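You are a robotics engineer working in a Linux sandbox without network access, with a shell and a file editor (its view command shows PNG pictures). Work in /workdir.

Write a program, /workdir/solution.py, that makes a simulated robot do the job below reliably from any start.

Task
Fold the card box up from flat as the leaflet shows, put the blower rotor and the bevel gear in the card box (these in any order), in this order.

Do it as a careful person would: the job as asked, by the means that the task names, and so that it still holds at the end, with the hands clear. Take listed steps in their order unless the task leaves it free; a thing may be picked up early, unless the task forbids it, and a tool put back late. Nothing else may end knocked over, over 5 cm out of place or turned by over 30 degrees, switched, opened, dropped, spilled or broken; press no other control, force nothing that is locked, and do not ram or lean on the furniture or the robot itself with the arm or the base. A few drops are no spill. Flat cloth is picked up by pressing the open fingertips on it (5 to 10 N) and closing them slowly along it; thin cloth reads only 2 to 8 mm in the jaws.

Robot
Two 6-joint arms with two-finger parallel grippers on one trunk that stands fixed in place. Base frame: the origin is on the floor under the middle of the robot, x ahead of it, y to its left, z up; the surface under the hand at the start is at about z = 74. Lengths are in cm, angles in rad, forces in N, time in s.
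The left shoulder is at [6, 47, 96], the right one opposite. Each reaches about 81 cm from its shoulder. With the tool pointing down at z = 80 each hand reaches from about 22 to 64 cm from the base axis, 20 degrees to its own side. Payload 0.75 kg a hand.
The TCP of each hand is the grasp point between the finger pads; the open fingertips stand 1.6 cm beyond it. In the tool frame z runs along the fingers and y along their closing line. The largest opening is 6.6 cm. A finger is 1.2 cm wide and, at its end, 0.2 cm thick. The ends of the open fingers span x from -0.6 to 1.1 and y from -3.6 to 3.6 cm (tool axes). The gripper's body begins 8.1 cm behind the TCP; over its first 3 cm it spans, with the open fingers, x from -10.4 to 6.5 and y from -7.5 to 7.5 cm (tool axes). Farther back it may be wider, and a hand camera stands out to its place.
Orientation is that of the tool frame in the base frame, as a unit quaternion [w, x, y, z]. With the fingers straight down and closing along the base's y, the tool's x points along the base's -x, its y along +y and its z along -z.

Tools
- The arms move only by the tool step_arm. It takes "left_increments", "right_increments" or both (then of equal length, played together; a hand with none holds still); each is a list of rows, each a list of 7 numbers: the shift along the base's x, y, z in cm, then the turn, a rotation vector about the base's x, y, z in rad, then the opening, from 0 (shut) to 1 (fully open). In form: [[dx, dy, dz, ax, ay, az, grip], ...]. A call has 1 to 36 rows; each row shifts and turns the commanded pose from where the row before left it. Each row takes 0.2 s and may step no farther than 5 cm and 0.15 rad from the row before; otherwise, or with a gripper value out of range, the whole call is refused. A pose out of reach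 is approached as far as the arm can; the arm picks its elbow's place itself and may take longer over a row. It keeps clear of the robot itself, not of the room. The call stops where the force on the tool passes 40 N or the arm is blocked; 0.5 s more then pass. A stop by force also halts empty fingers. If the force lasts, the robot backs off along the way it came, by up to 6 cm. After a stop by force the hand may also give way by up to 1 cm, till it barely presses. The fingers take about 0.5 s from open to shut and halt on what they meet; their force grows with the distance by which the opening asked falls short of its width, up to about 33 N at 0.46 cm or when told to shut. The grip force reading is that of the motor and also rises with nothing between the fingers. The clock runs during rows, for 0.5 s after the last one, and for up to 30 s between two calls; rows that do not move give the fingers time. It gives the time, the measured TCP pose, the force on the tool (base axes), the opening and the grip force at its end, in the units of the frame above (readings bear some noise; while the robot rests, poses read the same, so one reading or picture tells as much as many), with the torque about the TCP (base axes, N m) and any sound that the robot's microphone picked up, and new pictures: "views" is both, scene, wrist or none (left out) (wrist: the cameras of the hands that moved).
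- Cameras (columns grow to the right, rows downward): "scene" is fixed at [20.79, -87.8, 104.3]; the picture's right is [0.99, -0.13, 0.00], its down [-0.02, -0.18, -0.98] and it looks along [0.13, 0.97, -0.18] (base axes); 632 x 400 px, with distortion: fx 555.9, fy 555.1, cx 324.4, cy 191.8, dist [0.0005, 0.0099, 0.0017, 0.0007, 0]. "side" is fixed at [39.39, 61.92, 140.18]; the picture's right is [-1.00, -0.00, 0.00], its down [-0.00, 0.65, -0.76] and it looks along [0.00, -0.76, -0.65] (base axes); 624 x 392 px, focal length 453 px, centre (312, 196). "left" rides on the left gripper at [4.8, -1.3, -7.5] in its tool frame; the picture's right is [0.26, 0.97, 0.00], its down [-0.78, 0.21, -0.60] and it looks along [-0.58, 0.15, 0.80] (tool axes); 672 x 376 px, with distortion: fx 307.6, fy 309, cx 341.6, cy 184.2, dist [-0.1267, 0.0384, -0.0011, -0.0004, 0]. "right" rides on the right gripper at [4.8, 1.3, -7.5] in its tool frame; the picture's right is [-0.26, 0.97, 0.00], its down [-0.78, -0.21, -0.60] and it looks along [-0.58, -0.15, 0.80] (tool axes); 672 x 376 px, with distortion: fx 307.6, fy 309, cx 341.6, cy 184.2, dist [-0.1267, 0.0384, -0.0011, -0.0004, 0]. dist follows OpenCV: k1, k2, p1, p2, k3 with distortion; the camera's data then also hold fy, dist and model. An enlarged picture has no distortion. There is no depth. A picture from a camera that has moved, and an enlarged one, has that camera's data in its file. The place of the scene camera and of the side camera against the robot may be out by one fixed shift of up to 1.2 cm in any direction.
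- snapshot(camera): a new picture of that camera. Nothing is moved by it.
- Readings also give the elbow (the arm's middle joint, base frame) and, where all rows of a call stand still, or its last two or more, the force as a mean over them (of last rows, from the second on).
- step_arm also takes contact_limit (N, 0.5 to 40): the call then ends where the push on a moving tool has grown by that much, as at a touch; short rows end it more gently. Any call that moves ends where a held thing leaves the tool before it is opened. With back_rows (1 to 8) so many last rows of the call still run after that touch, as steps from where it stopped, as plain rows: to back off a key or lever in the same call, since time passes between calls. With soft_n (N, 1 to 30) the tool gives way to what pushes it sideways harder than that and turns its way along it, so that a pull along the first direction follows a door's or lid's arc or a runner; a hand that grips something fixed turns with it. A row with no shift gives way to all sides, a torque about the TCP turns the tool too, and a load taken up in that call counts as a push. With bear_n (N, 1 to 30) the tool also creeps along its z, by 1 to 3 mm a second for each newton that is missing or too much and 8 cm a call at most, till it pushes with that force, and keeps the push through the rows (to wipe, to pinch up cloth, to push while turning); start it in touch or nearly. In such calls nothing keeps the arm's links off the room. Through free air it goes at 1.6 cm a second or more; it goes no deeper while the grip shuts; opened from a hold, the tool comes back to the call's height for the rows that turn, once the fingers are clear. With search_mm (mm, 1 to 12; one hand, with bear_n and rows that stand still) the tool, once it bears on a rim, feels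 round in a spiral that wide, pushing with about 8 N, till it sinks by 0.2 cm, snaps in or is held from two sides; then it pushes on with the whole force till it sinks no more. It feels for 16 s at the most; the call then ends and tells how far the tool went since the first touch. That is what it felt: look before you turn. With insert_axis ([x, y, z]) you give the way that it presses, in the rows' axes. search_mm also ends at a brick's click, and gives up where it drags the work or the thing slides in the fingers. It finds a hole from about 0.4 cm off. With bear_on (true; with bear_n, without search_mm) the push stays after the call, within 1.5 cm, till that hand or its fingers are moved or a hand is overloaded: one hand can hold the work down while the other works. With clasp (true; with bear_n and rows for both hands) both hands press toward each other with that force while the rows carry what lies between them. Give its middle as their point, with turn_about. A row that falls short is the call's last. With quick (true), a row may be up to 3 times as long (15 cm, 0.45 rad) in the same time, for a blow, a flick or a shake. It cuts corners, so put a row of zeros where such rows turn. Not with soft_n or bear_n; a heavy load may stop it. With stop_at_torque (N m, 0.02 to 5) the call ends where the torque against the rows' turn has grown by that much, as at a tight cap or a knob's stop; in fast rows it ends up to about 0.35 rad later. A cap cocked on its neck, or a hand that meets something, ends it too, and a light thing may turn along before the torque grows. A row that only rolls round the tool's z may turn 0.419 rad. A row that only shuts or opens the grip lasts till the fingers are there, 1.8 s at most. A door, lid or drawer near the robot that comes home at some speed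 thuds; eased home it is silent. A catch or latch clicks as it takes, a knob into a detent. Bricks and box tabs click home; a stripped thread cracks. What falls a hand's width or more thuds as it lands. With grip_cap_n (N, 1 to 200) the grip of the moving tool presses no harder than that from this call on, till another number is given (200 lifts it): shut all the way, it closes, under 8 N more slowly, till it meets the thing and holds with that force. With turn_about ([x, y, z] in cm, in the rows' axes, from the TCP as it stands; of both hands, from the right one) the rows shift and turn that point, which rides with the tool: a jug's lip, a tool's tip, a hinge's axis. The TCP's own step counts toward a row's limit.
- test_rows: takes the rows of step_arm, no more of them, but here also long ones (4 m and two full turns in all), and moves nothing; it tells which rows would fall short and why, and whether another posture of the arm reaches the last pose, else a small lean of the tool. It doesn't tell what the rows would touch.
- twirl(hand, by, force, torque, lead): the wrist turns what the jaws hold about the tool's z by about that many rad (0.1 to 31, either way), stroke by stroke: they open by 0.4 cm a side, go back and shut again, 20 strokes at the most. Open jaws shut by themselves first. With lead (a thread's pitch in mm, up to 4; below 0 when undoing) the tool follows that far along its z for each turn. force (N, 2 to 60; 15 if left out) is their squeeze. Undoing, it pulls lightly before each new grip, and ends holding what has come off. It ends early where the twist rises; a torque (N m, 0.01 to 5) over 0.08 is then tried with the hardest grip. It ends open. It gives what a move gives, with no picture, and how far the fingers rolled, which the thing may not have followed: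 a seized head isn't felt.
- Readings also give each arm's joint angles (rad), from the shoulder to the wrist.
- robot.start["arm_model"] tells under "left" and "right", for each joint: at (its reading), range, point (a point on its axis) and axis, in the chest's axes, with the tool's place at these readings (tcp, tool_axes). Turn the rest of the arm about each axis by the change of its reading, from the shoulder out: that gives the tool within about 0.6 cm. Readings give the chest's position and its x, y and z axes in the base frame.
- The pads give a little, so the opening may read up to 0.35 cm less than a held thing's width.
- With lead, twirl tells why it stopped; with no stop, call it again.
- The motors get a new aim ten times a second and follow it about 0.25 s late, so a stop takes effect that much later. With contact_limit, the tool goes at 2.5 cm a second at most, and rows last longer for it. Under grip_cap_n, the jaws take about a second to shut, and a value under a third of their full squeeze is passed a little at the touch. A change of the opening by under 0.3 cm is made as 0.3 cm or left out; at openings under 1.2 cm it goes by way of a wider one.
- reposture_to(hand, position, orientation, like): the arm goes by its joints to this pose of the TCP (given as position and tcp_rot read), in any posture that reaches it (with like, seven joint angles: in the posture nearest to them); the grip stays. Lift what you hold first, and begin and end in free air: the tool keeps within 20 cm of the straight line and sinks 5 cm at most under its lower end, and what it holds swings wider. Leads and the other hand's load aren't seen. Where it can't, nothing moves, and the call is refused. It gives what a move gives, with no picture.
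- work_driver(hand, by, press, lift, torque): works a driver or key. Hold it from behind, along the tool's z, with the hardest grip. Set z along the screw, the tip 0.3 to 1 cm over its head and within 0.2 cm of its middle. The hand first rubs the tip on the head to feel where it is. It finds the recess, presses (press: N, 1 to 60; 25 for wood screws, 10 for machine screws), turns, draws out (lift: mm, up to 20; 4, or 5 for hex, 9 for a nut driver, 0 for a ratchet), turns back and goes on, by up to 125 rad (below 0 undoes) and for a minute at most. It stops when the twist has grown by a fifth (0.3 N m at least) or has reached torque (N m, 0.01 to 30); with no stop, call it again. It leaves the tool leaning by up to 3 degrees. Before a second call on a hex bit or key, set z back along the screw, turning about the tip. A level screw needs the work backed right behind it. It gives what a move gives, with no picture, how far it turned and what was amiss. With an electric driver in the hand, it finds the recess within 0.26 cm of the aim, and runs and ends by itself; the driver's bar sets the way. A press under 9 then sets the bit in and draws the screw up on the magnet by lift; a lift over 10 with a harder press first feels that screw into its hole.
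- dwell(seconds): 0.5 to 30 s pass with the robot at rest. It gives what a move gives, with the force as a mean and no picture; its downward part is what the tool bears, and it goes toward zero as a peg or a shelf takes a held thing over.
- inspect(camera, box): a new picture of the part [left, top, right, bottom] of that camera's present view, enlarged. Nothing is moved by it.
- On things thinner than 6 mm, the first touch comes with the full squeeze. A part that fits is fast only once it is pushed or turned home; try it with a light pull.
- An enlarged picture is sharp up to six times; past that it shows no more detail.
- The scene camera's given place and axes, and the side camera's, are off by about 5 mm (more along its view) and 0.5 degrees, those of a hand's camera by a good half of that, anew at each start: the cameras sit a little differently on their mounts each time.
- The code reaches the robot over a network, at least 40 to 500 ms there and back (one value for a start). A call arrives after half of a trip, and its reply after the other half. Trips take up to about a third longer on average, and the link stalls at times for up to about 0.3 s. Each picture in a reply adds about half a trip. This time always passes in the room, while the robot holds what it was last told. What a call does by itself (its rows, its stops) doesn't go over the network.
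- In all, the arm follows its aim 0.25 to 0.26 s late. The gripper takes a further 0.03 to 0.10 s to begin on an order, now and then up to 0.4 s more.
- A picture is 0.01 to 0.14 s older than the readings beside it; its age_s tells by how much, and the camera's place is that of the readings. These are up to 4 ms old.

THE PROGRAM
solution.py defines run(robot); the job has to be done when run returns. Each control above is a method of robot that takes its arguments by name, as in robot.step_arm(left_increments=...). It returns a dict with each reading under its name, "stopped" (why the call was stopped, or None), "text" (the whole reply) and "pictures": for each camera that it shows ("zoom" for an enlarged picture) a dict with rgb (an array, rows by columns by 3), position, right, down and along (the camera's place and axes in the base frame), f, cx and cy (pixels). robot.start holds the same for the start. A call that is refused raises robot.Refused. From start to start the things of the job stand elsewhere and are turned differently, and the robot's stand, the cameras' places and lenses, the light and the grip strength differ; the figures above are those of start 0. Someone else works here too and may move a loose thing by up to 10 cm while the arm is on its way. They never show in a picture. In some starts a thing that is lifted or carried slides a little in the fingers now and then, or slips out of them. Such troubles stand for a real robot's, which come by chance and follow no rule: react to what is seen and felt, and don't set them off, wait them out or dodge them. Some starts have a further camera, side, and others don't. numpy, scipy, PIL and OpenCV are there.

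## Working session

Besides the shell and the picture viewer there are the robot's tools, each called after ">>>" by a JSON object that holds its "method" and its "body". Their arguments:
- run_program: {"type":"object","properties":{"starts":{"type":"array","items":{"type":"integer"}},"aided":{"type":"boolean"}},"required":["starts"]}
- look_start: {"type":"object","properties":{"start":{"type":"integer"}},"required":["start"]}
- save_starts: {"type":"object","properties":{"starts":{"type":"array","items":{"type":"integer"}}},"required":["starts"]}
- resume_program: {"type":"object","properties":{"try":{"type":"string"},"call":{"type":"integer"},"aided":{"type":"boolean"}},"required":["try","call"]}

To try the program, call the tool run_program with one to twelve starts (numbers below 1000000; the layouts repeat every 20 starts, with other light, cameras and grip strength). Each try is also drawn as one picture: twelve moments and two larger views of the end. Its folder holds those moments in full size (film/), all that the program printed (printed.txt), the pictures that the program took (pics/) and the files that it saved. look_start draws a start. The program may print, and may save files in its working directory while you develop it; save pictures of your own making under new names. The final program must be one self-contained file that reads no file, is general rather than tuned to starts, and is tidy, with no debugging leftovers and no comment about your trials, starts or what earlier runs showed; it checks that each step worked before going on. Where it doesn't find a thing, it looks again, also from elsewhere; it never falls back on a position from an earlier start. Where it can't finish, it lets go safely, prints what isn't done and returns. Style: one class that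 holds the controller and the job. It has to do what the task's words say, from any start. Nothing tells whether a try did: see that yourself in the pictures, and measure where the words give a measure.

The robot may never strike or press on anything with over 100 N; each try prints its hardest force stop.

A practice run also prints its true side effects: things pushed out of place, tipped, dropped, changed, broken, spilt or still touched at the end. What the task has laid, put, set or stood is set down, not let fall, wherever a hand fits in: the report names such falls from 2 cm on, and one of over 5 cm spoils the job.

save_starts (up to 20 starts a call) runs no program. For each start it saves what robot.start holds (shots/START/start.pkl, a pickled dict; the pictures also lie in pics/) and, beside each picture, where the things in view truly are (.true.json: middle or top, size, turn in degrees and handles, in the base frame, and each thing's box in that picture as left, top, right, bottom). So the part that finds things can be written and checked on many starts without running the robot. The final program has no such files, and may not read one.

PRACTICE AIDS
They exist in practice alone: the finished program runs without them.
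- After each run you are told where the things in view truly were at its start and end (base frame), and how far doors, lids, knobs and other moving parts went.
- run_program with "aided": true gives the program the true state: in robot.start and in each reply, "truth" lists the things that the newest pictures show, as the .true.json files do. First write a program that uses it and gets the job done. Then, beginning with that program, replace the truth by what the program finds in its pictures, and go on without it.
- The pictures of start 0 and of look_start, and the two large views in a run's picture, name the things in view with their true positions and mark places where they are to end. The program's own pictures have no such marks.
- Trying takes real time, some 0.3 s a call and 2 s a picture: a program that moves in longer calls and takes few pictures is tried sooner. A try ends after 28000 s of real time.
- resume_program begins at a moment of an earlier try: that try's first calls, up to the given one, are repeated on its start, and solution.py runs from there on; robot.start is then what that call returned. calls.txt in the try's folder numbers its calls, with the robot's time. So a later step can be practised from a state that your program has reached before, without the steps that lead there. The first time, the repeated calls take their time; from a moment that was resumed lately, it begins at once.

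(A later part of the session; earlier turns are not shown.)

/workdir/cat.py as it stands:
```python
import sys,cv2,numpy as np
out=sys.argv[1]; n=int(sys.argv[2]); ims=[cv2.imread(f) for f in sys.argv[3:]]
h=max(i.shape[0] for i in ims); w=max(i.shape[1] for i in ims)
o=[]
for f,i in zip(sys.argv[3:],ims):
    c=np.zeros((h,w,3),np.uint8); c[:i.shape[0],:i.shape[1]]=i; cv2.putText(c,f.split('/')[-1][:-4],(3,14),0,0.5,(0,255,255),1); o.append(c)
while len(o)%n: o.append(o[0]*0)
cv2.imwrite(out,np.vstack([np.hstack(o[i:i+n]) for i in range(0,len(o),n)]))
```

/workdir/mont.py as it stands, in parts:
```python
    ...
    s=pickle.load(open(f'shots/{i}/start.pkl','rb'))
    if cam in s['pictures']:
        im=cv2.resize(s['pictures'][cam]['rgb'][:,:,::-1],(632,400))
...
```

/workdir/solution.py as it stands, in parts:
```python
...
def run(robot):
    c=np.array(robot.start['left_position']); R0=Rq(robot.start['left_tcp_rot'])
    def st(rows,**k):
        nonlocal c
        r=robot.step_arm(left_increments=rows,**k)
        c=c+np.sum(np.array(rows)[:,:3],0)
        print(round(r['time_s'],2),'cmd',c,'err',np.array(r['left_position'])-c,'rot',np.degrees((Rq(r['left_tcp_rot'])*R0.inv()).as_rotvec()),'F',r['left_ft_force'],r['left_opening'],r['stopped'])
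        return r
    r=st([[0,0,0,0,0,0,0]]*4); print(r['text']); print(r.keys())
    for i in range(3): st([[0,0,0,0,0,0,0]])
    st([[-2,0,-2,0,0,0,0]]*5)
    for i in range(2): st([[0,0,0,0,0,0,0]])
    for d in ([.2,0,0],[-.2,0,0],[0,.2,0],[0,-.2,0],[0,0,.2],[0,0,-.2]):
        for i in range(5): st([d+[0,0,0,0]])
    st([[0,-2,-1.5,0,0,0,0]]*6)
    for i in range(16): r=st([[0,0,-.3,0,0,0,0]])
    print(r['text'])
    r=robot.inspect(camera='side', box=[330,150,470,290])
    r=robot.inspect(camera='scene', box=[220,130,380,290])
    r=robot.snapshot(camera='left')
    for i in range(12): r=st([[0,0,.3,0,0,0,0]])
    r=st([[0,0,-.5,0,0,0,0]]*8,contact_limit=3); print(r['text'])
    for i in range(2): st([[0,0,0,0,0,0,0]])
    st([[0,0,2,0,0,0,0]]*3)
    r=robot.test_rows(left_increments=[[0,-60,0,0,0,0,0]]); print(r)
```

```bash
cd /workdir; grep cmd runs/003_start10/printed.txt | sed 's/ None//' | head -66; python3 cat.py v/a.png 2 runs/003_start10/pics/0[1-9]*.png runs/003_start10/pics/00[1-9]*.png; ls runs/003_start10/pics
```

```text
1.9 cmd [45.74 26.87 97.62] err [0.02 0.08 0.  ] rot [ 0.11 -0.11 -0.  ] F [0.1, 0.4, 0.0] 0.0
2.9 cmd [45.74 26.87 97.62] err [0.02 0.08 0.  ] rot [ 0.11 -0.11 -0.  ] F [-0.1, 0.3, -0.4] 0.0
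3.8 cmd [45.74 26.87 97.62] err [0.02 0.08 0.  ] rot [ 0.11 -0.11 -0.  ] F [0.5, 0.2, -0.6] 0.0
4.8 cmd [45.74 26.87 97.62] err [0.02 0.07 0.  ] rot [ 0.11 -0.11 -0.  ] F [-0.3, 0.7, -0.4] 0.0
6.6 cmd [35.74 26.87 87.62] err [-0.08 -0.02  0.15] rot [ 0.46 -0.12 -0.01] F [5.2, -2.7, -1.5] 0.0
7.5 cmd [35.74 26.87 87.62] err [-0.11  0.    0.13] rot [ 0.46 -0.12 -0.01] F [5.3, -2.9, -0.7] 0.0
8.5 cmd [35.74 26.87 87.62] err [-0.13  0.    0.13] rot [ 0.46 -0.12 -0.01] F [4.8, -2.2, -1.0] 0.0
9.5 cmd [35.94 26.87 87.62] err [-0.34  0.01  0.13] rot [ 0.46 -0.12 -0.01] F [4.0, -1.0, 0.2] 0.0
10.4 cmd [36.14 26.87 87.62] err [-0.52  0.02  0.14] rot [ 0.46 -0.12 -0.01] F [-3.1, 0.6, -0.2] 0.0
11.4 cmd [36.34 26.87 87.62] err [-0.59  0.08  0.18] rot [ 0.34 -0.12  0.11] F [-4.3, 2.0, -1.2] 0.0
12.4 cmd [36.54 26.87 87.62] err [-0.53  0.18  0.29] rot [ 0.12 -0.23  0.11] F [-5.2, 2.2, 0.1] 0.0
13.4 cmd [36.74 26.87 87.62] err [-0.5   0.2   0.37] rot [ 0.11 -0.23 -0.  ] F [-4.3, 3.0, 0.2] 0.0
14.4 cmd [36.54 26.87 87.62] err [-0.29  0.2   0.38] rot [ 0.11 -0.23 -0.  ] F [-0.5, 0.8, 0.4] 0.0
15.3 cmd [36.34 26.87 87.62] err [-0.06  0.18  0.37] rot [-0.   -0.34 -0.  ] F [1.8, 0.0, 0.5] 0.0
16.3 cmd [36.14 26.87 87.62] err [0.18 0.14 0.34] rot [-0.12 -0.46 -0.  ] F [4.8, -2.1, -0.1] 0.0
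17.3 cmd [35.94 26.87 87.62] err [0.22 0.21 0.25] rot [ 0.11 -0.23 -0.  ] F [4.4, -2.3, -0.1] 0.0
18.2 cmd [35.74 26.87 87.62] err [0.17 0.16 0.11] rot [ 0.23 -0.12 -0.  ] F [4.2, -1.8, -1.7] 0.0
19.2 cmd [35.74 27.07 87.62] err [-0.04  0.04  0.17] rot [ 0.23 -0.12 -0.  ] F [4.9, -4.0, -1.4] 0.0
20.2 cmd [35.74 27.27 87.62] err [-0.1  -0.03  0.01] rot [ 0.23 -0.12  0.11] F [4.7, -3.8, -1.5] 0.0
21.1 cmd [35.74 27.47 87.62] err [-0.09 -0.08  0.08] rot [ 0.23 -0.12  0.11] F [4.3, -2.8, -1.6] 0.0
22.1 cmd [35.74 27.67 87.62] err [-0.09 -0.09  0.13] rot [ 0.23 -0.12 -0.  ] F [4.7, -3.5, -1.5] 0.0
23.1 cmd [35.74 27.87 87.62] err [-0.1  -0.04  0.12] rot [ 0.23 -0.12 -0.  ] F [4.5, -3.5, -1.8] 0.0
24.1 cmd [35.74 27.67 87.62] err [-0.1   0.21  0.13] rot [ 0.23 -0.12 -0.  ] F [2.0, -1.2, -0.7] 0.0
25.0 cmd [35.74 27.47 87.62] err [-0.16  0.35  0.15] rot [ 0.11 -0.11 -0.  ] F [0.7, -0.8, -1.5] 0.0
26.0 cmd [35.74 27.27 87.62] err [-0.23  0.43  0.17] rot [ 0.11 -0.11 -0.  ] F [-1.4, 1.9, -0.8] 0.0
27.0 cmd [35.74 27.07 87.62] err [-0.28  0.49  0.15] rot [ 0.11 -0.11 -0.  ] F [-3.3, 2.3, -0.5] 0.0
28.0 cmd [35.74 26.87 87.62] err [-0.34  0.52  0.21] rot [ 0.11 -0.11 -0.  ] F [-3.6, 3.0, -0.5] 0.0
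28.9 cmd [35.74 26.87 87.82] err [-0.3   0.47  0.13] rot [ 0.23 -0.   -0.  ] F [-3.5, 2.6, 0.0] 0.0
29.9 cmd [35.74 26.87 88.02] err [-0.38  0.49 -0.05] rot [0.35 0.11 0.11] F [-2.6, 2.3, -1.2] 0.0
30.9 cmd [35.74 26.87 88.22] err [-0.35  0.47 -0.12] rot [ 0.46  0.23 -0.  ] F [-1.9, 2.1, -2.0] 0.0
31.9 cmd [35.74 26.87 88.42] err [-0.39  0.49 -0.24] rot [0.58 0.46 0.11] F [-1.2, 0.2, -3.2] 0.0
32.9 cmd [35.74 26.87 88.62] err [-0.42  0.48 -0.3 ] rot [0.58 0.69 0.11] F [-0.5, -0.2, -3.6] 0.0
33.8 cmd [35.74 26.87 88.42] err [-0.31  0.41 -0.06] rot [ 0.46  0.34 -0.  ] F [0.6, 0.0, -2.4] 0.0
34.8 cmd [35.74 26.87 88.22] err [-0.19  0.33  0.13] rot [ 0.23 -0.    0.11] F [0.2, 1.0, -0.4] 0.0
35.8 cmd [35.74 26.87 88.02] err [-0.12  0.27  0.36] rot [-0.   -0.23 -0.  ] F [-0.2, 1.2, -0.2] 0.0
36.8 cmd [35.74 26.87 87.82] err [0.   0.18 0.56] rot [-0.12 -0.57 -0.  ] F [1.2, -0.5, 1.0] 0.0
37.7 cmd [35.74 26.87 87.62] err [0.09 0.13 0.71] rot [-0.23 -0.8  -0.  ] F [-0.1, 0.0, 1.4] 0.0
39.7 cmd [35.74 14.87 78.62] err [-0.4   0.75  0.32] rot [ 0.57 -0.12 -0.12] F [-3.7, 4.1, 1.5] 0.0
40.7 cmd [35.74 14.87 78.32] err [-0.24  0.64  0.36] rot [ 0.34 -0.23 -0.12] F [-2.2, 4.4, 2.0] 0.0
41.6 cmd [35.74 14.87 78.02] err [-0.21  0.59  0.36] rot [ 0.23 -0.34 -0.12] F [-2.8, 3.2, 1.3] 0.0
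42.6 cmd [35.74 14.87 77.72] err [-0.2   0.57  0.44] rot [ 0.34 -0.34 -0.12] F [-3.4, 3.8, 0.9] 0.0
43.6 cmd [35.74 14.87 77.42] err [-0.18  0.56  0.44] rot [ 0.34 -0.34 -0.12] F [-2.4, 2.7, 1.3] 0.0
44.5 cmd [35.74 14.87 77.12] err [-0.19  0.53  0.44] rot [ 0.23 -0.34 -0.12] F [-2.5, 3.2, 1.2] 0.0
45.5 cmd [35.74 14.87 76.82] err [-0.11  0.44  0.57] rot [-0.   -0.57 -0.  ] F [-1.0, 1.4, 2.0] 0.0
46.5 cmd [35.74 14.87 76.52] err [-0.11  0.45  0.56] rot [-0.   -0.57 -0.  ] F [-0.4, 1.7, 1.1] 0.0
47.5 cmd [35.74 14.87 76.22] err [-0.1   0.44  0.47] rot [ 0.11 -0.57 -0.  ] F [-1.2, 1.1, 1.9] 0.0
48.5 cmd [35.74 14.87 75.92] err [-0.09  0.44  0.47] rot [-0.   -0.57 -0.  ] F [-0.5, 1.2, 2.1] 0.0
49.5 cmd [35.74 14.87 75.62] err [-0.11  0.42  0.49] rot [-0.   -0.57 -0.  ] F [-1.6, 2.1, 2.5] 0.0
50.4 cmd [35.74 14.87 75.32] err [-0.11  0.41  0.52] rot [-0.   -0.57 -0.  ] F [-1.3, 2.5, 3.0] 0.0
51.4 cmd [35.74 14.87 75.02] err [-0.1   0.39  0.81] rot [-0.   -0.69 -0.  ] F [-3.0, 4.3, 9.4] 0.0
52.4 cmd [35.74 14.87 74.72] err [-0.08  0.38  1.11] rot [-0.12 -0.69 -0.  ] F [-5.3, 6.5, 14.9] 0.0
53.3 cmd [35.74 14.87 74.42] err [-0.06  0.36  1.41] rot [-0.12 -0.8  -0.  ] F [-6.7, 8.7, 21.4] 0.0
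54.3 cmd [35.74 14.87 74.12] err [0.03 0.28 1.74] rot [-0.12 -0.92 -0.  ] F [-8.8, 9.6, 24.9] 0.0
55.3 cmd [35.74 14.87 73.82] err [0.11 0.18 2.03] rot [-0.46 -1.03 -0.  ] F [-7.9, 9.8, 28.1] 0.0
57.5 cmd [35.74 14.87 74.12] err [0.15 0.14 1.73] rot [-0.58 -1.14  0.  ] F [-8.0, 9.0, 23.3] 0.0
58.5 cmd [35.74 14.87 74.42] err [0.15 0.13 1.43] rot [-0.58 -1.14  0.  ] F [-6.0, 5.8, 19.5] 0.0
59.4 cmd [35.74 14.87 74.72] err [0.15 0.13 1.13] rot [-0.58 -1.14  0.  ] F [-3.1, 3.8, 13.8] 0.0
60.4 cmd [35.74 14.87 75.02] err [0.14 0.13 0.83] rot [-0.46 -1.14 -0.  ] F [-0.4, 1.2, 7.7] 0.0
61.4 cmd [35.74 14.87 75.32] err [0.11 0.16 0.54] rot [-0.46 -1.03 -0.  ] F [0.1, -0.2, 3.4] 0.0
62.4 cmd [35.74 14.87 75.62] err [-0.02  0.32  0.23] rot [-0.   -0.69 -0.  ] F [-0.1, 0.3, 0.3] 0.0
63.3 cmd [35.74 14.87 75.92] err [-0.13  0.41 -0.06] rot [ 0.34 -0.23 -0.  ] F [-0.3, -0.4, -1.6] 0.0
64.3 cmd [35.74 14.87 76.22] err [-0.25  0.55 -0.34] rot [ 0.69  0.11 -0.01] F [0.4, 0.3, -1.7] 0.0
65.3 cmd [35.74 14.87 76.52] err [-0.31  0.6  -0.52] rot [ 0.8   0.11 -0.01] F [2.2, -1.3, -3.5] 0.0
66.3 cmd [35.74 14.87 76.82] err [-0.26  0.53 -0.55] rot [ 0.69  0.11 -0.01] F [3.1, -3.0, -3.4] 0.0
67.3 cmd [35.74 14.87 77.12] err [-0.3   0.59 -0.67] rot [ 0.8   0.11 -0.01] F [2.1, -1.0, -3.3] 0.0
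68.2 cmd [35.74 14.87 77.42] err [-0.28  0.56 -0.55] rot [ 0.69  0.11 -0.01] F [2.3, -2.7, -2.5] 0.0
000_left.json
000_left.png
000_right.json
000_right.png
000_scene.json
000_scene.png
000_side.json
000_side.png
064_zoom.json
064_zoom.png
065_zoom.json
065_zoom.png
066_left.json
066_left.png[ WARN:0@0.026] global loadsave.cpp:275 findDecoder imread_('runs/003_start10/pics/00[1-9]*.png'): can't open/read file: check file path/integrity
Traceback (most recent call last):
  File "/workdir/cat.py", line 3, in <module>
    h=max(i.shape[0] for i in ims); w=max(i.shape[1] for i in ims)
  File "/workdir/cat.py", line 3, in <genexpr>
    h=max(i.shape[0] for i in ims); w=max(i.shape[1] for i in ims)
          ^^^^^^^
AttributeError: 'NoneType' object has no attribute 'shape'
```

```bash
cd /workdir; python3 cat.py v/a.png 2 runs/003_start10/pics/06*.png
```

```text
(no output)
```

View /workdir/v/a.png

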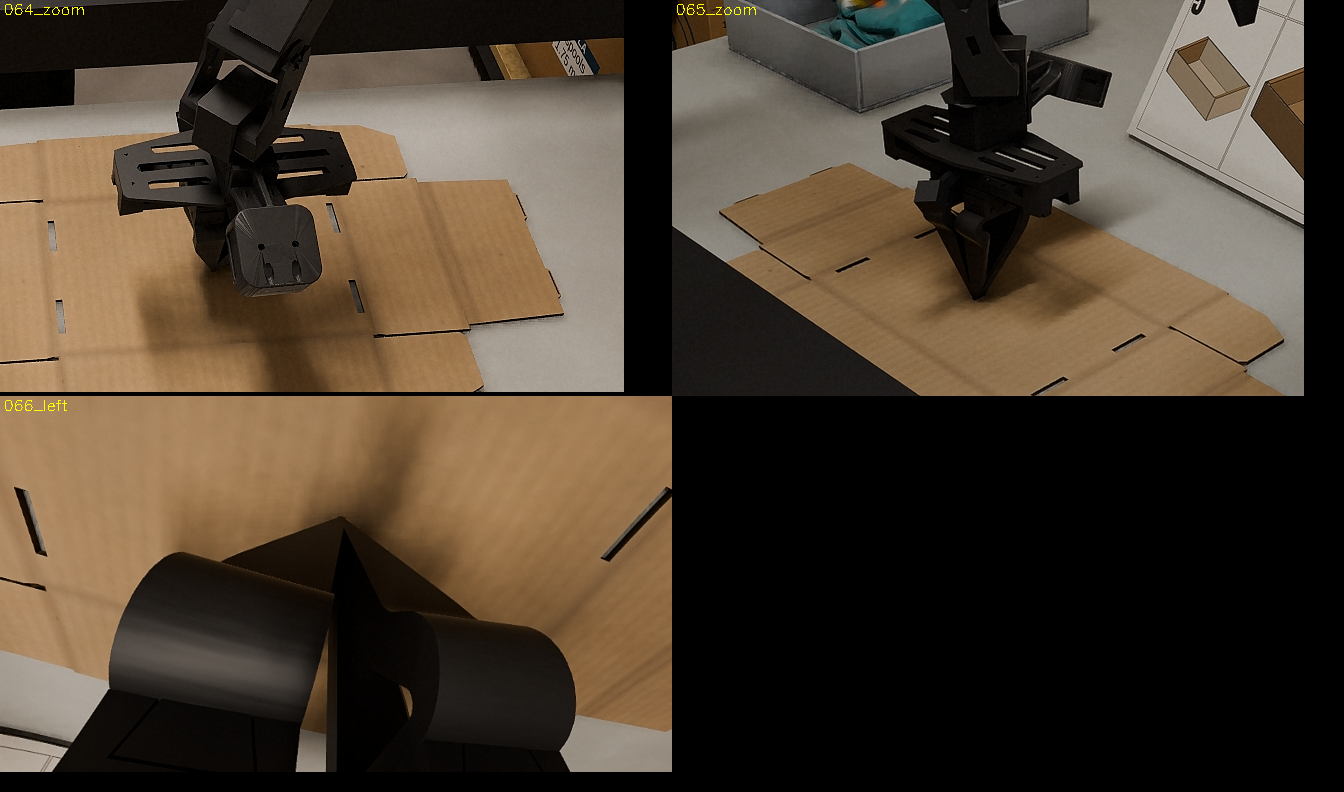

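```bash
cd /workdir; cat > lib.py <<'E'
import json, time, math
import numpy as np, cv2
from scipy.spatial.transform import Rotation as Ro
np.set_printoptions(precision=2,suppress=True,linewidth=200)
TIP=1.6
def Rq(q): return Ro.from_quat([q[1],q[2],q[3],q[0]]).as_matrix()
def rv(v): return Ro.from_rotvec(v).as_matrix()
def lg(R): return Ro.from_matrix(R).as_rotvec()
def unit(v): v=np.array(v,float); return v/np.linalg.norm(v)
def frame(z,y):
    z=unit(z); y=np.array(y,float); y=unit(y-z*(y@z)); return np.c_[np.cross(y,z),y,z]
DOWN=frame([0,0,-1],[0,1,0])
rad=math.radians
class X:
    def __init__(s,robot):
        s.r=robot; s.last=robot.start
        s.p={h:np.array(robot.start[h+'_position'],float) for h in('left','right')}
        s.R={h:Rq(robot.start[h+'_tcp_rot']) for h in('left','right')}
        s.g={h:min(1,robot.start[h+'_opening']/6.6) for h in('left','right')}
        s.T={}; s.tr(robot.start)
    def tr(s,r):
        for t in r.get('truth') or []: s.T[t['name'].replace('card box ','')]=t
    def box(s):
        t=s.T['card box']; a=rad(t['yaw']); 
        B=np.eye(4); B[:3,:3]=rv([0,0,a+math.pi/2]); B[:3,3]=t['centre'][:2]+[74.0]; s.B=B; return B
    def W(s,p): return s.B[:3,:3]@np.array(p,float)+s.B[:3,3]
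    def D(s,v): return s.B[:3,:3]@np.array(v,float)
    def L(s,p): return s.B[:3,:3].T@(np.array(p,float)-s.B[:3,3])
    def pos(s,h): return np.array(s.last[h+'_position'])
    def rot(s,h): return Rq(s.last[h+'_tcp_rot'])
    def tip(s,h): return s.pos(h)+s.rot(h)[:,2]*TIP
    def ang(s):
        n={'front wall':'F','back wall':'B','left front ear':'lf','left back ear':'lb','right front ear':'rf','right back ear':'rb','left outer wall':'Lo','left wall top':'Lt','left inner wall':'Li','right outer wall':'Ro','right wall top':'Rt','right inner wall':'Ri'}
        b=s.T['card box']
        return ' '.join(f"{v}{s.T[k]['now']:.0f}" for k,v in n.items() if k in s.T and abs(s.T[k]['now'])>=.5)+f" box{b['centre']} {b['yaw']:.0f} t{b['tilt']}"
    def path(s,v=3.0,w=0.12,kw={},**ways):
        """ways: hand -> list of (tip, R, grip)"""
        n=max(len(x) for x in ways.values()); rows={h:[] for h in ways}
        for i in range(n):
            tg={}
            for h,x in ways.items():
                p,R,g=x[min(i,len(x)-1)]
                R=s.R[h] if R is None else R; g=s.g[h] if g is None else g
                t0=s.p[h]+s.R[h][:,2]*TIP
                tg[h]=(t0,np.array(p,float),s.R[h],lg(R@s.R[h].T),s.g[h],g)
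            m=max(max(math.ceil(np.linalg.norm(t[1]-t[0])/v),math.ceil(np.linalg.norm(t[3])/w),1) for t in tg.values())
            for k in range(1,m+1):
                for h,(a,b,R0,d,g0,g) in tg.items():
                    R=rv(d*k/m)@R0; p=a+(b-a)*k/m-R[:,2]*TIP
                    rows[h].append([*map(float,p-s.p[h]),*map(float,d/m),float(g)]); s.p[h]=p; s.R[h]=R; s.g[h]=g
        N=len(next(iter(rows.values())))
        for i in range(0,N,36):
            r=s.r.step_arm(**{h+'_increments':x[i:i+36] for h,x in rows.items()},**kw); s.last=r; s.tr(r)
            if r['stopped']:
                print('STOP',r['stopped'])
                for h in rows: s.p[h]=s.pos(h); s.R[h]=s.rot(h)
                break
        if 'sound' in r['text'] or 'heard' in r['text']: print([l for l in r['text'].split('\n') if 'sound' in l or 'heard' in l])
        return r
    def go(s,h,p,R=None,g=None,**k): return s.path(**{h:[(p,R,g)]},**k)
    def ctip(s,h): return s.p[h]+s.R[h][:,2]*TIP
    def fine(s,h,p,R=None,g=None,n=3,tol=0.12,mask=(1,1,1),**k):
        p=np.array(p,float); s.go(h,p,R,g,**k)
        for i in range(n):
            e=(p-s.tip(h))*mask
            if np.linalg.norm(e)<tol: break
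            s.go(h,s.ctip(h)+e)
    def F(s,h): return np.array(s.last[h+'_ft_force'])
    def show(s,h,tag=''):
        print(tag,f"t{s.last['time_s']:.0f}",h[0],'tip',s.L(s.tip(h)),'cmd',s.L(s.ctip(h)),'F',s.B[:3,:3].T@s.F(h),'|',s.ang())
    def zoom(s,cam,p,rad_=12):
        c=s.r.start['pictures'].get(cam) or s.cams[cam]
        d=np.array(p)-c['position']; z=d@c['along']; u=c['cx']+c['f']*(d@c['right'])/z; v=c['cy']+c['f']*(d@c['down'])/z
        H,Wd=c['rgb'].shape[:2]; h=min(c['f']*rad_/z,H/2-1); w=h*Wd/H
        u=np.clip(u,w,Wd-w); v=np.clip(v,h,H-h)
        r=s.r.inspect(camera=cam,box=[int(u-w),int(v-h),int(u+w),int(v+h)]); s.tr(r); return r
    def snap(s,cam):
        r=s.r.snapshot(camera=cam); s.tr(r); return r
E
cat > mk.sh <<'E'
#!/bin/bash
cat /workdir/lib.py /workdir/$1 > /workdir/solution.py; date
E
chmod +x mk.sh
cat > e1.py <<'E'
def run(robot):
    x=X(robot); x.box(); W,D=x.W,x.D
    # right holds the floor, left lifts the left end flap
    Rr=rv(unit([0.8,-0.6,0])*rad(25))@rv([0,0,rad(55)])@DOWN
    x.path(right=[(W([0,-2,8]),Rr,0)],left=[(W([0,27,8]),rv(D([1,0,0])*-rad(35))@rv([0,0,rad(-8)])@DOWN,0)])
    x.fine('right',W([0,2,1.5]))
    x.go('right',x.ctip('right')+[0,0,-2.2],v=.5); x.show('right')
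    x.fine('left',W([0,25.5,1.2])); x.show('left')
    x.go('left',x.ctip('left')+[0,0,-1.6],v=.4); x.show('left')
    for i in range(8):
        x.go('left',x.ctip('left')+D([0,-.3,0])); x.show('left')
    x.zoom('scene',W([0,20,2]),8); x.zoom('side',W([0,20,2]),8)
    for i in range(12):
        x.go('left',x.ctip('left')+D([0,-.15,0.3])); x.show('left')
    x.zoom('scene',W([0,20,2]),8); x.zoom('side',W([0,20,2]),8)
    x.show('left')
    x.go('left',x.ctip('left')+D([0,-2,0])); x.show('left')
    x.zoom('scene',W([0,20,2]),8); x.zoom('side',W([0,20,2]),8)
    x.show('left')
E
./mk.sh e1.py
```

```text
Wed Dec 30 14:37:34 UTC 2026
```

>>> {"method": "run_program", "body": {"starts": [6], "aided": true}}

```text
start 6: the program ran to its end; ended at 32 s after 38 calls; force stops 0; side effects: om box is still touched; picture: runs/004_start6/film.png
truly, at the start (base frame, cm): card box middle [42.0, 9.5, 74.1], turned -93.0 degrees; blower rotor middle [34.2, -25.7, 75.7], turned -148.0 degrees; card box inside top [42.4, 9.5, 74.3], turned -93.0 degrees; bevel gear middle [38.4, -32.5, 75.6], turned -148.0 degrees; card box front wall middle [32.2, 10.1, 74.1], turned to 0.0 degrees (shut 90.0, open 0.0); card box right inner wall middle [40.8, -11.4, 74.1], turned to 0.0 degrees (shut 90.0, open 0.0); order tray middle [36.3, -29.1, 74.6], turned -148.0 degrees; card box right front ear middle [31.5, -3.4, 74.1], turned to 0.0 degrees (shut 90.0, open 0.0); card box right wall top middle [41.0, -7.9, 74.1], turned to 0.0 degrees (shut 90.0, open 0.0); card box right outer wall middle [41.2, -4.5, 74.1], turned to 0.0 degrees (shut 90.0, open 0.0); card box back wall middle [51.8, 9.0, 74.1], turned to 0.0 degrees (shut 90.0, open 0.0); card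 box left front ear middle [33.1, 23.5, 74.1], turned to 0.0 degrees (shut 90.0, open 0.0); card box left outer wall middle [42.8, 23.5, 74.1], turned to 0.0 degrees (shut 90.0, open 0.0); card box right back ear middle [50.9, -4.5, 74.1], turned to 0.0 degrees (shut 90.0, open 0.0); card box left wall top middle [43.0, 27.0, 74.1], turned to 0.0 degrees (shut 90.0, open 0.0); card box left back ear middle [52.4, 22.4, 74.1], turned to 0.0 degrees (shut 90.0, open 0.0)
truly, at the end (base frame, cm): card box middle [41.9, 7.4, 74.1], turned -93.0 degrees; blower rotor middle [34.2, -25.7, 75.7], turned -148.0 degrees; card box inside top [42.3, 7.4, 74.3], turned -93.0 degrees; bevel gear middle [38.4, -32.5, 75.6], turned -148.0 degrees; card box left inner wall middle [43.1, 28.3, 74.2], turned to 0.0 degrees (shut 90.0, open 0.0); card box left wall top middle [42.9, 24.9, 74.2], turned to 0.0 degrees (shut 90.0, open 0.0); card box left outer wall middle [42.7, 21.4, 74.2], turned to 0.0 degrees (shut 90.0, open 0.0); card box front wall middle [32.1, 8.0, 74.1], turned to -0.0 degrees (shut 90.0, open 0.0); card box back wall middle [51.7, 6.8, 74.2], turned to 0.0 degrees (shut 90.0, open 0.0); card box left front ear middle [33.0, 21.4, 74.2], turned to 0.0 degrees (shut 90.0, open 0.0); card box left back ear middle [52.3, 20.3, 74.2], turned to 0.0 degrees (shut 90.0, open 0.0); card box right outer wall middle [41.0, -6.6, 74.1], turned to -0.0 degrees (shut 90.0, open 0.0); card box right front ear middle [31.4, -5.5, 74.2], turned to 0.0 degrees (shut 90.0, open 0.0); card box right back ear middle [50.7, -6.6, 74.2], turned to 0.0 degrees (shut 90.0, open 0.0); card box right wall top middle [40.8, -10.1, 74.2], turned to 0.0 degrees (shut 90.0, open 0.0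); card box right inner wall middle [40.6, -13.5, 74.2], turned to 0.0 degrees (shut 90.0, open 0.0)
truly, parts that move: card box front wall turns from 90 (shut) to 0 (open) degrees: 0 at the start, 0 to 0 on the way, -0 at the end; card box right inner wall turns from 90 (shut) to 0 (open) degrees: 0 at the start, 0 to 0 on the way, 0 at the end; card box right front ear turns from 90 (shut) to 0 (open) degrees: 0 at the start, 0 to 0 on the way, 0 at the end; card box right wall top turns from 90 (shut) to 0 (open) degrees: 0 at the start, 0 to 0 on the way, 0 at the end; card box right outer wall turns from 90 (shut) to 0 (open) degrees: 0 at the start, 0 to 0 on the way, -0 at the end; card box back wall turns from 90 (shut) to 0 (open) degrees: 0 at the start, 0 to 0 on the way, 0 at the end; card box left front ear turns from 90 (shut) to 0 (open) degrees: 0 at the start, 0 to 0 on the way, 0 at the end; card box left outer wall turns from 90 (shut) to 0 (open) degrees: 0 at the start, 0 to 0 on the way, 0 at the end
-93 t0
 t14 l tip [-0.05 25.43  0.02] cmd [ 0.66 25.19 -1.15] F [-6.17  3.18 12.6 ] |  box[42.0, 9.5, 74.1] -93 t0
 t15 l tip [-0.05 25.42  0.02] cmd [ 0.66 24.89 -1.15] F [-7.09  5.34 12.8 ] |  box[42.0, 9.5, 74.1] -93 t0
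 t16 l tip [-0.05 25.41  0.02] cmd [ 0.66 24.59 -1.15] F [-10.33   7.87  15.  ] |  box[42.0, 9.5, 74.1] -93 t0
 t17 l tip [-0.04 25.4   0.01] cmd [ 0.66 24.29 -1.15] F [-8.9  11.15 18.8 ] |  box[42.0, 9.5, 74.1] -93 t0
 t18 l tip [-0.05 25.39  0.02] cmd [ 0.66 23.99 -1.15] F [-9.74 13.81 20.3 ] |  box[42.0, 9.5, 74.1] -93 t0
 t19 l tip [-0.04 25.38  0.02] cmd [ 0.66 23.69 -1.15] F [-9.18 14.74 20.9 ] |  box[42.0, 9.5, 74.1] -93 t0
 t20 l tip [-0.04 25.37  0.02] cmd [ 0.66 23.39 -1.15] F [-11.31  17.03  22.6 ] |  box[42.0, 9.5, 74.1] -93 t0
 t20 l tip [-0.03 25.36  0.03] cmd [ 0.66 23.09 -1.15] F [-11.92  17.2   22.  ] |  box[42.0, 9.5, 74.1] -93 t0
 t22 l tip [ 0.32 24.95  0.05] cmd [ 0.66 22.94 -0.85] F [-8.76 12.36 13.3 ] |  box[42.0, 9.5, 74.1] -93 t0
 t22 l tip [ 0.34 24.21  0.1 ] cmd [ 0.66 22.79 -0.55] F [-2.1   1.89  1.6 ] |  box[41.9, 9.0, 74.2] -93 t0
 t23 l tip [-0.03 22.79  0.11] cmd [ 0.66 22.64 -0.25] F [-0.28 -0.32 -1.5 ] |  box[41.9, 7.6, 74.2] -93 t0
 t24 l tip [-0.06 22.68  0.13] cmd [ 0.66 22.49  0.05] F [ 0.7   0.04 -2.7 ] |  box[41.9, 7.5, 74.2] -93 t0
 t25 l tip [-0.15 22.53  0.27] cmd [ 0.66 22.34  0.35] F [ 2.37  0.72 -4.4 ] |  box[41.8, 7.4, 74.2] -93 t0
 t26 l tip [-0.05 22.38  0.61] cmd [ 0.66 22.19  0.65] F [ 3.21 -0.13 -3.8 ] |  box[41.8, 7.4, 74.2] -93 t0
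 t27 l tip [-0.05 22.25  0.87] cmd [ 0.66 22.04  0.95] F [ 1.94  1.1  -3.7 ] |  box[41.8, 7.4, 74.2] -93 t0
 t28 l tip [-0.04 22.13  1.11] cmd [ 0.66 21.89  1.25] F [ 1.76  0.89 -4.9 ] |  box[41.8, 7.4, 74.1] -93 t0
 t28 l tip [-0.03 21.93  1.44] cmd [ 0.66 21.74  1.55] F [ 2.48  0.43 -4.1 ] |  box[41.8, 7.4, 74.1] -93 t0
 t29 l tip [-0.01 21.79  1.75] cmd [ 0.66 21.59  1.85] F [ 1.79  0.29 -4.  ] |  box[41.9, 7.4, 74.1] -93 t0
 t30 l tip [ 0.02 21.67  2.1 ] cmd [ 0.66 21.44  2.15] F [ 3.12 -0.24 -3.7 ] |  box[41.9, 7.4, 74.1] -93 t0
 t31 l tip [ 0.02 21.42  2.38] cmd [ 0.66 21.29  2.45] F [ 2.2   0.02 -4.4 ] |  box[41.9, 7.4, 74.1] -93 t0
 t31 l tip [ 0.02 21.42  2.38] cmd [ 0.66 21.29  2.45] F [ 2.2   0.02 -4.4 ] |  box[41.9, 7.4, 74.1] -93 t0
 t32 l tip [-0.28 19.46  2.39] cmd [ 0.66 19.29  2.45] F [-0.53  0.47 -2.  ] |  box[41.9, 7.4, 74.1] -93 t0
 t32 l tip [-0.28 19.46  2.39] cmd [ 0.66 19.29  2.45] F [-0.53  0.47 -2.  ] |  box[41.9, 7.4, 74.1] -93 t0
```

```bash
cd /workdir; d=$(ls -d runs/* | tail -1); python3 cat.py v/a.png 2 $d/pics/*zoom.png; head -8 $d/printed.txt
```

```text
 t8 r tip [-0.03  2.05  0.9 ] cmd [0.04 2.89 0.19] F [1.52 1.58 2.1 ] |  box[42.0, 9.5, 74.1] -93 t0
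 t12 l tip [ 0.13 25.45  1.16] cmd [ 0.66 25.49  0.45] F [-1.98 -0.4   1.1 ] |  box[42.0, 9.5, 74.1] -93 t0
 t13 l tip [-0.06 25.45  0.01] cmd [ 0.66 25.49 -1.15] F [-6.4   1.77 12.3 ] |  box[42.0, 9.5, 74.1] -93 t0
 t14 l tip [-0.05 25.43  0.02] cmd [ 0.66 25.19 -1.15] F [-6.17  3.18 12.6 ] |  box[42.0, 9.5, 74.1] -93 t0
 t15 l tip [-0.05 25.42  0.02] cmd [ 0.66 24.89 -1.15] F [-7.09  5.34 12.8 ] |  box[42.0, 9.5, 74.1] -93 t0
 t16 l tip [-0.05 25.41  0.02] cmd [ 0.66 24.59 -1.15] F [-10.33   7.87  15.  ] |  box[42.0, 9.5, 74.1] -93 t0
 t17 l tip [-0.04 25.4   0.01] cmd [ 0.66 24.29 -1.15] F [-8.9  11.15 18.8 ] |  box[42.0, 9.5, 74.1] -93 t0
 t18 l tip [-0.05 25.39  0.02] cmd [ 0.66 23.99 -1.15] F [-9.74 13.81 20.3 ] |  box[42.0, 9.5, 74.1] -93 t0
```

View /workdir/v/a.png

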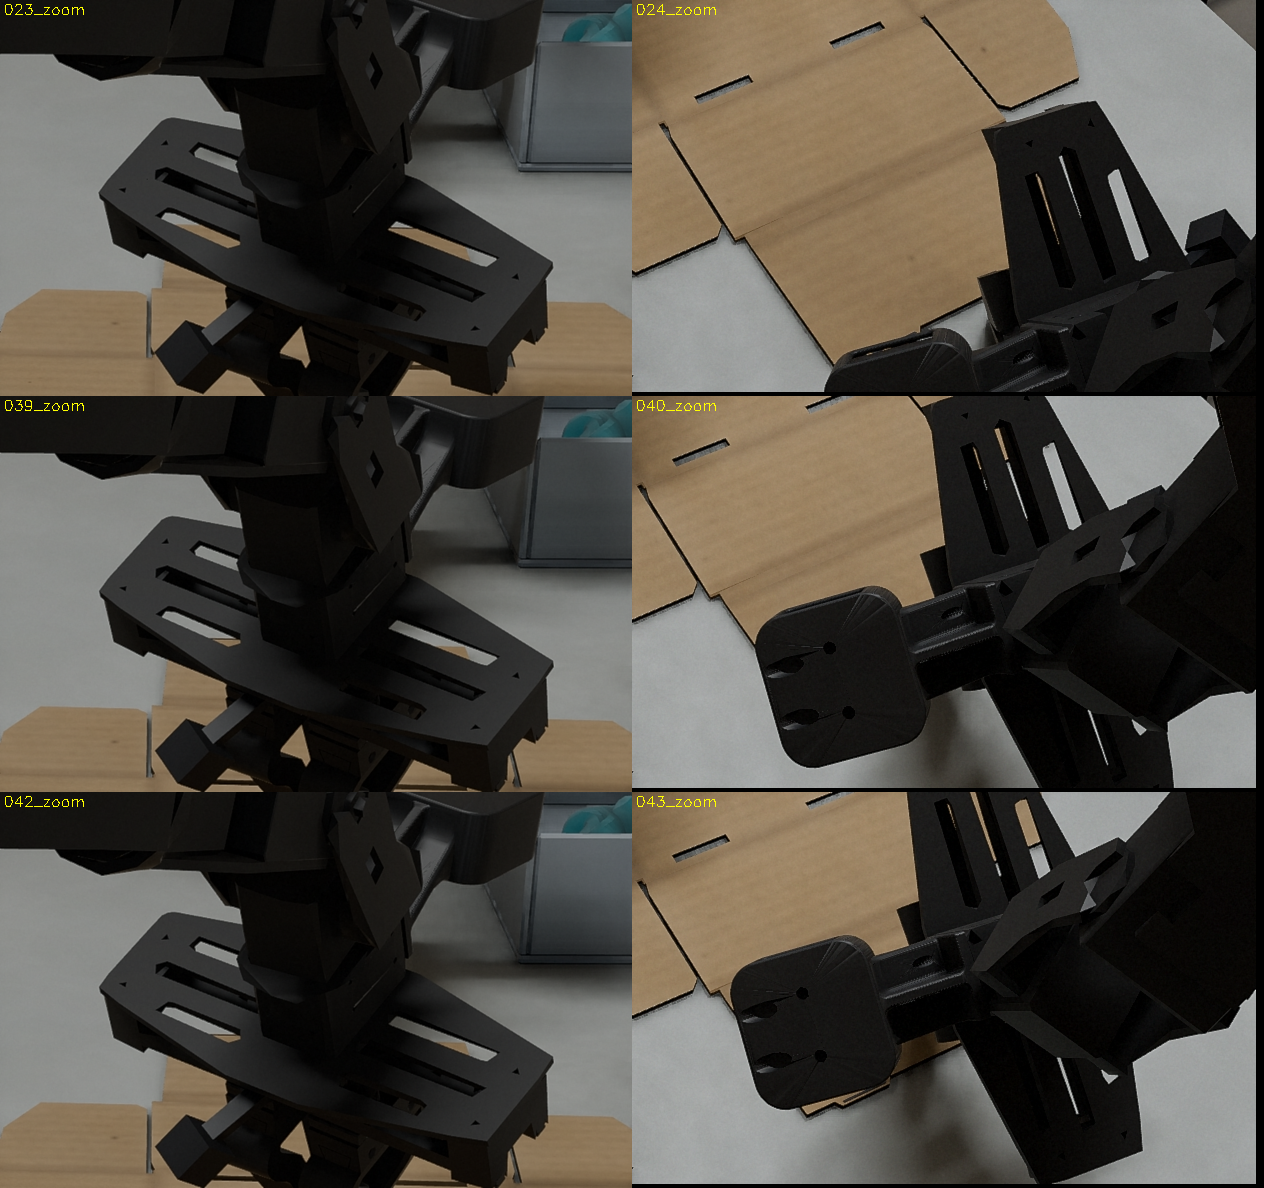

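```bash
cd /workdir; cat >> lib.py <<'E'
    def press(s,h,N=10,step=.3,mx=20):
        for i in range(mx):
            if s.F(h)[2]>=N: break
            s.go(h,s.ctip(h)+[0,0,-step])
E
cat > e1.py <<'E'
def run(robot):
    x=X(robot); x.box(); W,D=x.W,x.D
    Rr=rv(unit([0.8,-0.6,0])*rad(25))@rv([0,0,rad(55)])@DOWN
    x.path(right=[(W([0,-2,8]),Rr,0)],left=[(W([0,27,8]),rv(D([1,0,0])*-rad(35))@rv([0,0,rad(-8)])@DOWN,0)])
    x.fine('right',W([0,-4,1.5]))
    x.press('right',15); x.show('right')
    x.fine('left',W([0,25.5,1.2])); x.show('left')
    x.press('left',5,.2); x.show('left')
    x.go('left',x.ctip('left')+[0,0,.3]); x.show('left')
    for i in range(8):
        x.go('left',x.ctip('left')+D([0,-.3,0])); x.show('left')
    x.zoom('scene',W([0,20,2]),8); x.snap('left')
    for i in range(12):
        x.go('left',x.ctip('left')+D([0,-.05,0.3])); x.show('left')
    x.zoom('scene',W([0,20,2]),8); x.snap('left')
    x.show('left')
    x.go('left',x.ctip('left')+D([0,-2,0])); x.show('left')
    x.zoom('scene',W([0,20,2]),8); x.snap('left')
    x.show('left')
E
./mk.sh e1.py
```

```text
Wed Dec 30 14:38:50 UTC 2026
```

>>> {"method": "run_program", "body": {"starts": [6], "aided": true}}

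```text
start 6: the program ran to its end; ended at 43 s after 53 calls; force stops 0; side effects: om box is still touched; om box left inner is still touched; picture: runs/005_start6/film.png
truly, at the start (base frame, cm): card box middle [42.0, 9.5, 74.1], turned -93.0 degrees; blower rotor middle [34.2, -25.7, 75.7], turned -148.0 degrees; card box inside top [42.4, 9.5, 74.3], turned -93.0 degrees; bevel gear middle [38.4, -32.5, 75.6], turned -148.0 degrees; card box front wall middle [32.2, 10.1, 74.1], turned to 0.0 degrees (shut 90.0, open 0.0); card box right inner wall middle [40.8, -11.4, 74.1], turned to 0.0 degrees (shut 90.0, open 0.0); order tray middle [36.3, -29.1, 74.6], turned -148.0 degrees; card box right front ear middle [31.5, -3.4, 74.1], turned to 0.0 degrees (shut 90.0, open 0.0); card box right wall top middle [41.0, -7.9, 74.1], turned to 0.0 degrees (shut 90.0, open 0.0); card box right outer wall middle [41.2, -4.5, 74.1], turned to 0.0 degrees (shut 90.0, open 0.0); card box back wall middle [51.8, 9.0, 74.1], turned to 0.0 degrees (shut 90.0, open 0.0); card box left front ear middle [33.1, 23.5, 74.1], turned to 0.0 degrees (shut 90.0, open 0.0); card box left outer wall middle [42.8, 23.5, 74.1], turned to 0.0 degrees (shut 90.0, open 0.0); card box right back ear middle [50.9, -4.5, 74.1], turned to 0.0 degrees (shut 90.0, open 0.0); card box left wall top middle [43.0, 27.0, 74.1], turned to 0.0 degrees (shut 90.0, open 0.0); card box left back ear middle [52.4, 22.4, 74.1], turned to 0.0 degrees (shut 90.0, open 0.0)
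truly, at the end (base frame, cm): card box middle [43.0, 9.4, 74.1], turned -94.0 degrees; blower rotor middle [34.2, -25.7, 75.7], turned -148.0 degrees; card box inside top [43.4, 9.4, 74.3], turned -94.0 degrees; bevel gear middle [38.4, -32.5, 75.6], turned -148.0 degrees; card box left inner wall middle [44.6, 29.9, 75.8], turned to 16.2 degrees (shut 90.0, open 0.0); card box left wall top middle [44.4, 26.9, 74.2], turned to 13.2 degrees (shut 90.0, open 0.0); card box right outer wall middle [41.9, -4.5, 74.2], turned to 0.0 degrees (shut 90.0, open 0.0); card box back wall middle [52.8, 8.7, 74.2], turned to 0.0 degrees (shut 90.0, open 0.0); card box left outer wall middle [44.1, 23.4, 74.1], turned to -0.0 degrees (shut 90.0, open 0.0); card box front wall middle [33.3, 10.2, 74.2], turned to 0.0 degrees (shut 90.0, open 0.0); card box right wall top middle [41.7, -8.0, 74.2], turned to -0.0 degrees (shut 90.0, open 0.0); card box right back ear middle [51.6, -4.8, 74.2], turned to 0.0 degrees (shut 90.0, open 0.0); card box right front ear middle [32.3, -3.3, 74.2], turned to 0.0 degrees (shut 90.0, open 0.0); card box left front ear middle [34.5, 23.6, 74.2], turned to 0.0 degrees (shut 90.0, open 0.0); card box left back ear middle [53.7, 22.1, 74.2], turned to 0.0 degrees (shut 90.0, open 0.0); card box right inner wall middle [41.4, -11.4, 74.2], turned to 0.0 degrees (shut 90.0, open 0.0)
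truly, parts that move: card box front wall turns from 90 (shut) to 0 (open) degrees: 0 at the start, 0 to 0 on the way, 0 at the end; card box right inner wall turns from 90 (shut) to 0 (open) degrees: 0 at the start, 0 to 0 on the way, 0 at the end; card box right front ear turns from 90 (shut) to 0 (open) degrees: 0 at the start, 0 to 0 on the way, 0 at the end; card box right wall top turns from 90 (shut) to 0 (open) degrees: 0 at the start, 0 to 0 on the way, -0 at the end; card box right outer wall turns from 90 (shut) to 0 (open) degrees: 0 at the start, 0 to 0 on the way, 0 at the end; card box back wall turns from 90 (shut) to 0 (open) degrees: 0 at the start, 0 to 0 on the way, 0 at the end; card box left front ear turns from 90 (shut) to 0 (open) degrees: 0 at the start, 0 to 0 on the way, 0 at the end; card box left outer wall turns from 90 (shut) to 0 (open) degrees: 0 at the start, 0 to 0.2 on the way, -0 at the end
 -93 t0
 t26 l tip [ 0.1  25.43  0.21] cmd [ 0.68 24.89 -0.4 ] F [-3.36  3.03  3.9 ] |  box[42.6, 10.2, 74.1] -93 t0
 t27 l tip [ 0.12 25.41  0.2 ] cmd [ 0.68 24.59 -0.4 ] F [-4.17  5.09  5.  ] |  box[42.6, 10.2, 74.1] -93 t0
 t28 l tip [ 0.15 25.4   0.19] cmd [ 0.68 24.29 -0.4 ] F [-2.66  6.87  6.5 ] |  box[42.6, 10.2, 74.1] -93 t0
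 t29 l tip [ 0.2  25.38  0.19] cmd [ 0.68 23.99 -0.4 ] F [-4.49  9.28  8.8 ] |  box[42.6, 10.2, 74.1] -94 t0
 t30 l tip [ 0.28 25.34  0.2 ] cmd [ 0.68 23.69 -0.4 ] F [-4.6   9.47  8.4 ] |  box[42.6, 10.2, 74.1] -94 t0
 t31 l tip [ 0.34 25.32  0.21] cmd [ 0.68 23.39 -0.4 ] F [-4.39 11.19  9.6 ] |  box[42.7, 10.2, 74.1] -94 t0
 t32 l tip [ 0.52 25.26  0.2 ] cmd [ 0.68 23.09 -0.4 ] F [-3.09 11.15  8.9 ] |  box[42.7, 10.1, 74.1] -94 t0
 t33 l tip [ 0.54 25.26  0.21] cmd [ 0.68 23.04 -0.1 ] F [-1.95 12.31  4.  ] |  box[42.7, 10.1, 74.1] -94 t0
 t34 l tip [ 0.54 25.26  0.22] cmd [ 0.68 22.99  0.2 ] F [-0.25 10.5  -0.8 ] |  box[42.7, 10.1, 74.1] -94 t0
 t34 l tip [ 0.54 25.26  0.34] cmd [ 0.68 22.94  0.5 ] F [ 1.85 10.51  0.5 ] |  box[42.7, 10.1, 74.1] -94 t0
 t35 l tip [ 0.63 25.19  0.64] cmd [ 0.68 22.89  0.8 ] F [ 3.01  9.47 -4.  ] | Lt2 Li2 box[42.8, 10.1, 74.1] -94 t0
 t36 l tip [ 0.66 25.13  1.06] cmd [ 0.68 22.84  1.1 ] F [ 3.08 10.07 -3.8 ] | Lt3 Li3 box[42.8, 10.1, 74.1] -94 t0
 t37 l tip [ 0.69 25.11  1.26] cmd [ 0.68 22.79  1.4 ] F [ 2.82  9.16 -3.5 ] | Lt4 Li4 box[42.8, 10.1, 74.1] -94 t0
 t38 l tip [ 0.69 25.04  1.62] cmd [ 0.68 22.74  1.7 ] F [ 3.02  9.27 -2.3 ] | Lt6 Li6 box[42.8, 10.1, 74.1] -94 t0
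 t38 l tip [ 0.71 24.93  1.96] cmd [ 0.68 22.69  2.  ] F [ 2.52  9.14 -2.1 ] | Lt7 Li8 box[42.8, 10.1, 74.1] -94 t0
 t39 l tip [ 0.7  24.83  2.27] cmd [ 0.68 22.64  2.3 ] F [ 2.19  9.73 -2.2 ] | Lt9 Li9 box[42.8, 10.1, 74.1] -94 t0
 t40 l tip [ 0.71 24.7   2.56] cmd [ 0.68 22.59  2.6 ] F [ 2.2   9.63 -1.7 ] | Lt10 Li11 box[42.8, 10.1, 74.1] -94 t0
 t41 l tip [ 0.72 24.53  2.97] cmd [ 0.68 22.54  2.9 ] F [ 3.07  8.37 -2.2 ] | Lt12 Li12 box[42.8, 10.1, 74.1] -94 t0
 t42 l tip [ 0.71 24.39  3.29] cmd [ 0.68 22.49  3.2 ] F [ 3.48  8.09 -1.1 ] | Lt14 Li14 box[42.8, 10.1, 74.1] -94 t0
 t42 l tip [ 0.71 24.39  3.29] cmd [ 0.68 22.49  3.2 ] F [ 3.48  8.09 -1.1 ] | Lt14 Li14 box[42.8, 10.1, 74.1] -94 t0
 t43 l tip [ 1.06 23.69  3.47] cmd [ 0.68 20.49  3.2 ] F [ 1.96 14.12  3.6 ] | Lt13 Li16 box[43.0, 9.5, 74.1] -95 t0
 t43 l tip [ 1.06 23.69  3.47] cmd [ 0.68 20.49  3.2 ] F [ 1.96 14.12  3.6 ] | Lt13 Li16 box[43.0, 9.4, 74.1] -94 t0
```

```bash
cd /workdir; d=$(ls -d runs/* | tail -1); python3 cat.py v/a.png 2 $(ls $d/pics/*.png | grep -v 000_); head -8 $d/printed.txt
```

```text
 t16 r tip [ 0.59 -3.21  0.41] cmd [ 0.57 -3.59 -1.31] F [-5.05 -6.77 15.1 ] |  box[42.5, 10.2, 74.1] -93 t0
 t19 l tip [ 0.06 25.47  1.13] cmd [ 0.68 25.49  0.5 ] F [-4.18 -0.42  2.  ] |  box[42.6, 10.2, 74.1] -93 t0
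 t24 l tip [ 0.08 25.43  0.19] cmd [ 0.68 25.49 -0.7 ] F [-3.96  0.99  6.8 ] |  box[42.6, 10.2, 74.1] -93 t0
 t25 l tip [ 0.07 25.44  0.2 ] cmd [ 0.68 25.49 -0.4 ] F [-3.38  1.43  3.6 ] |  box[42.6, 10.2, 74.1] -93 t0
 t26 l tip [ 0.07 25.43  0.21] cmd [ 0.68 25.19 -0.4 ] F [-3.03  2.44  1.5 ] |  box[42.6, 10.2, 74.1] -93 t0
 t26 l tip [ 0.1  25.43  0.21] cmd [ 0.68 24.89 -0.4 ] F [-3.36  3.03  3.9 ] |  box[42.6, 10.2, 74.1] -93 t0
 t27 l tip [ 0.12 25.41  0.2 ] cmd [ 0.68 24.59 -0.4 ] F [-4.17  5.09  5.  ] |  box[42.6, 10.2, 74.1] -93 t0
 t28 l tip [ 0.15 25.4   0.19] cmd [ 0.68 24.29 -0.4 ] F [-2.66  6.87  6.5 ] |  box[42.6, 10.2, 74.1] -93 t0
```

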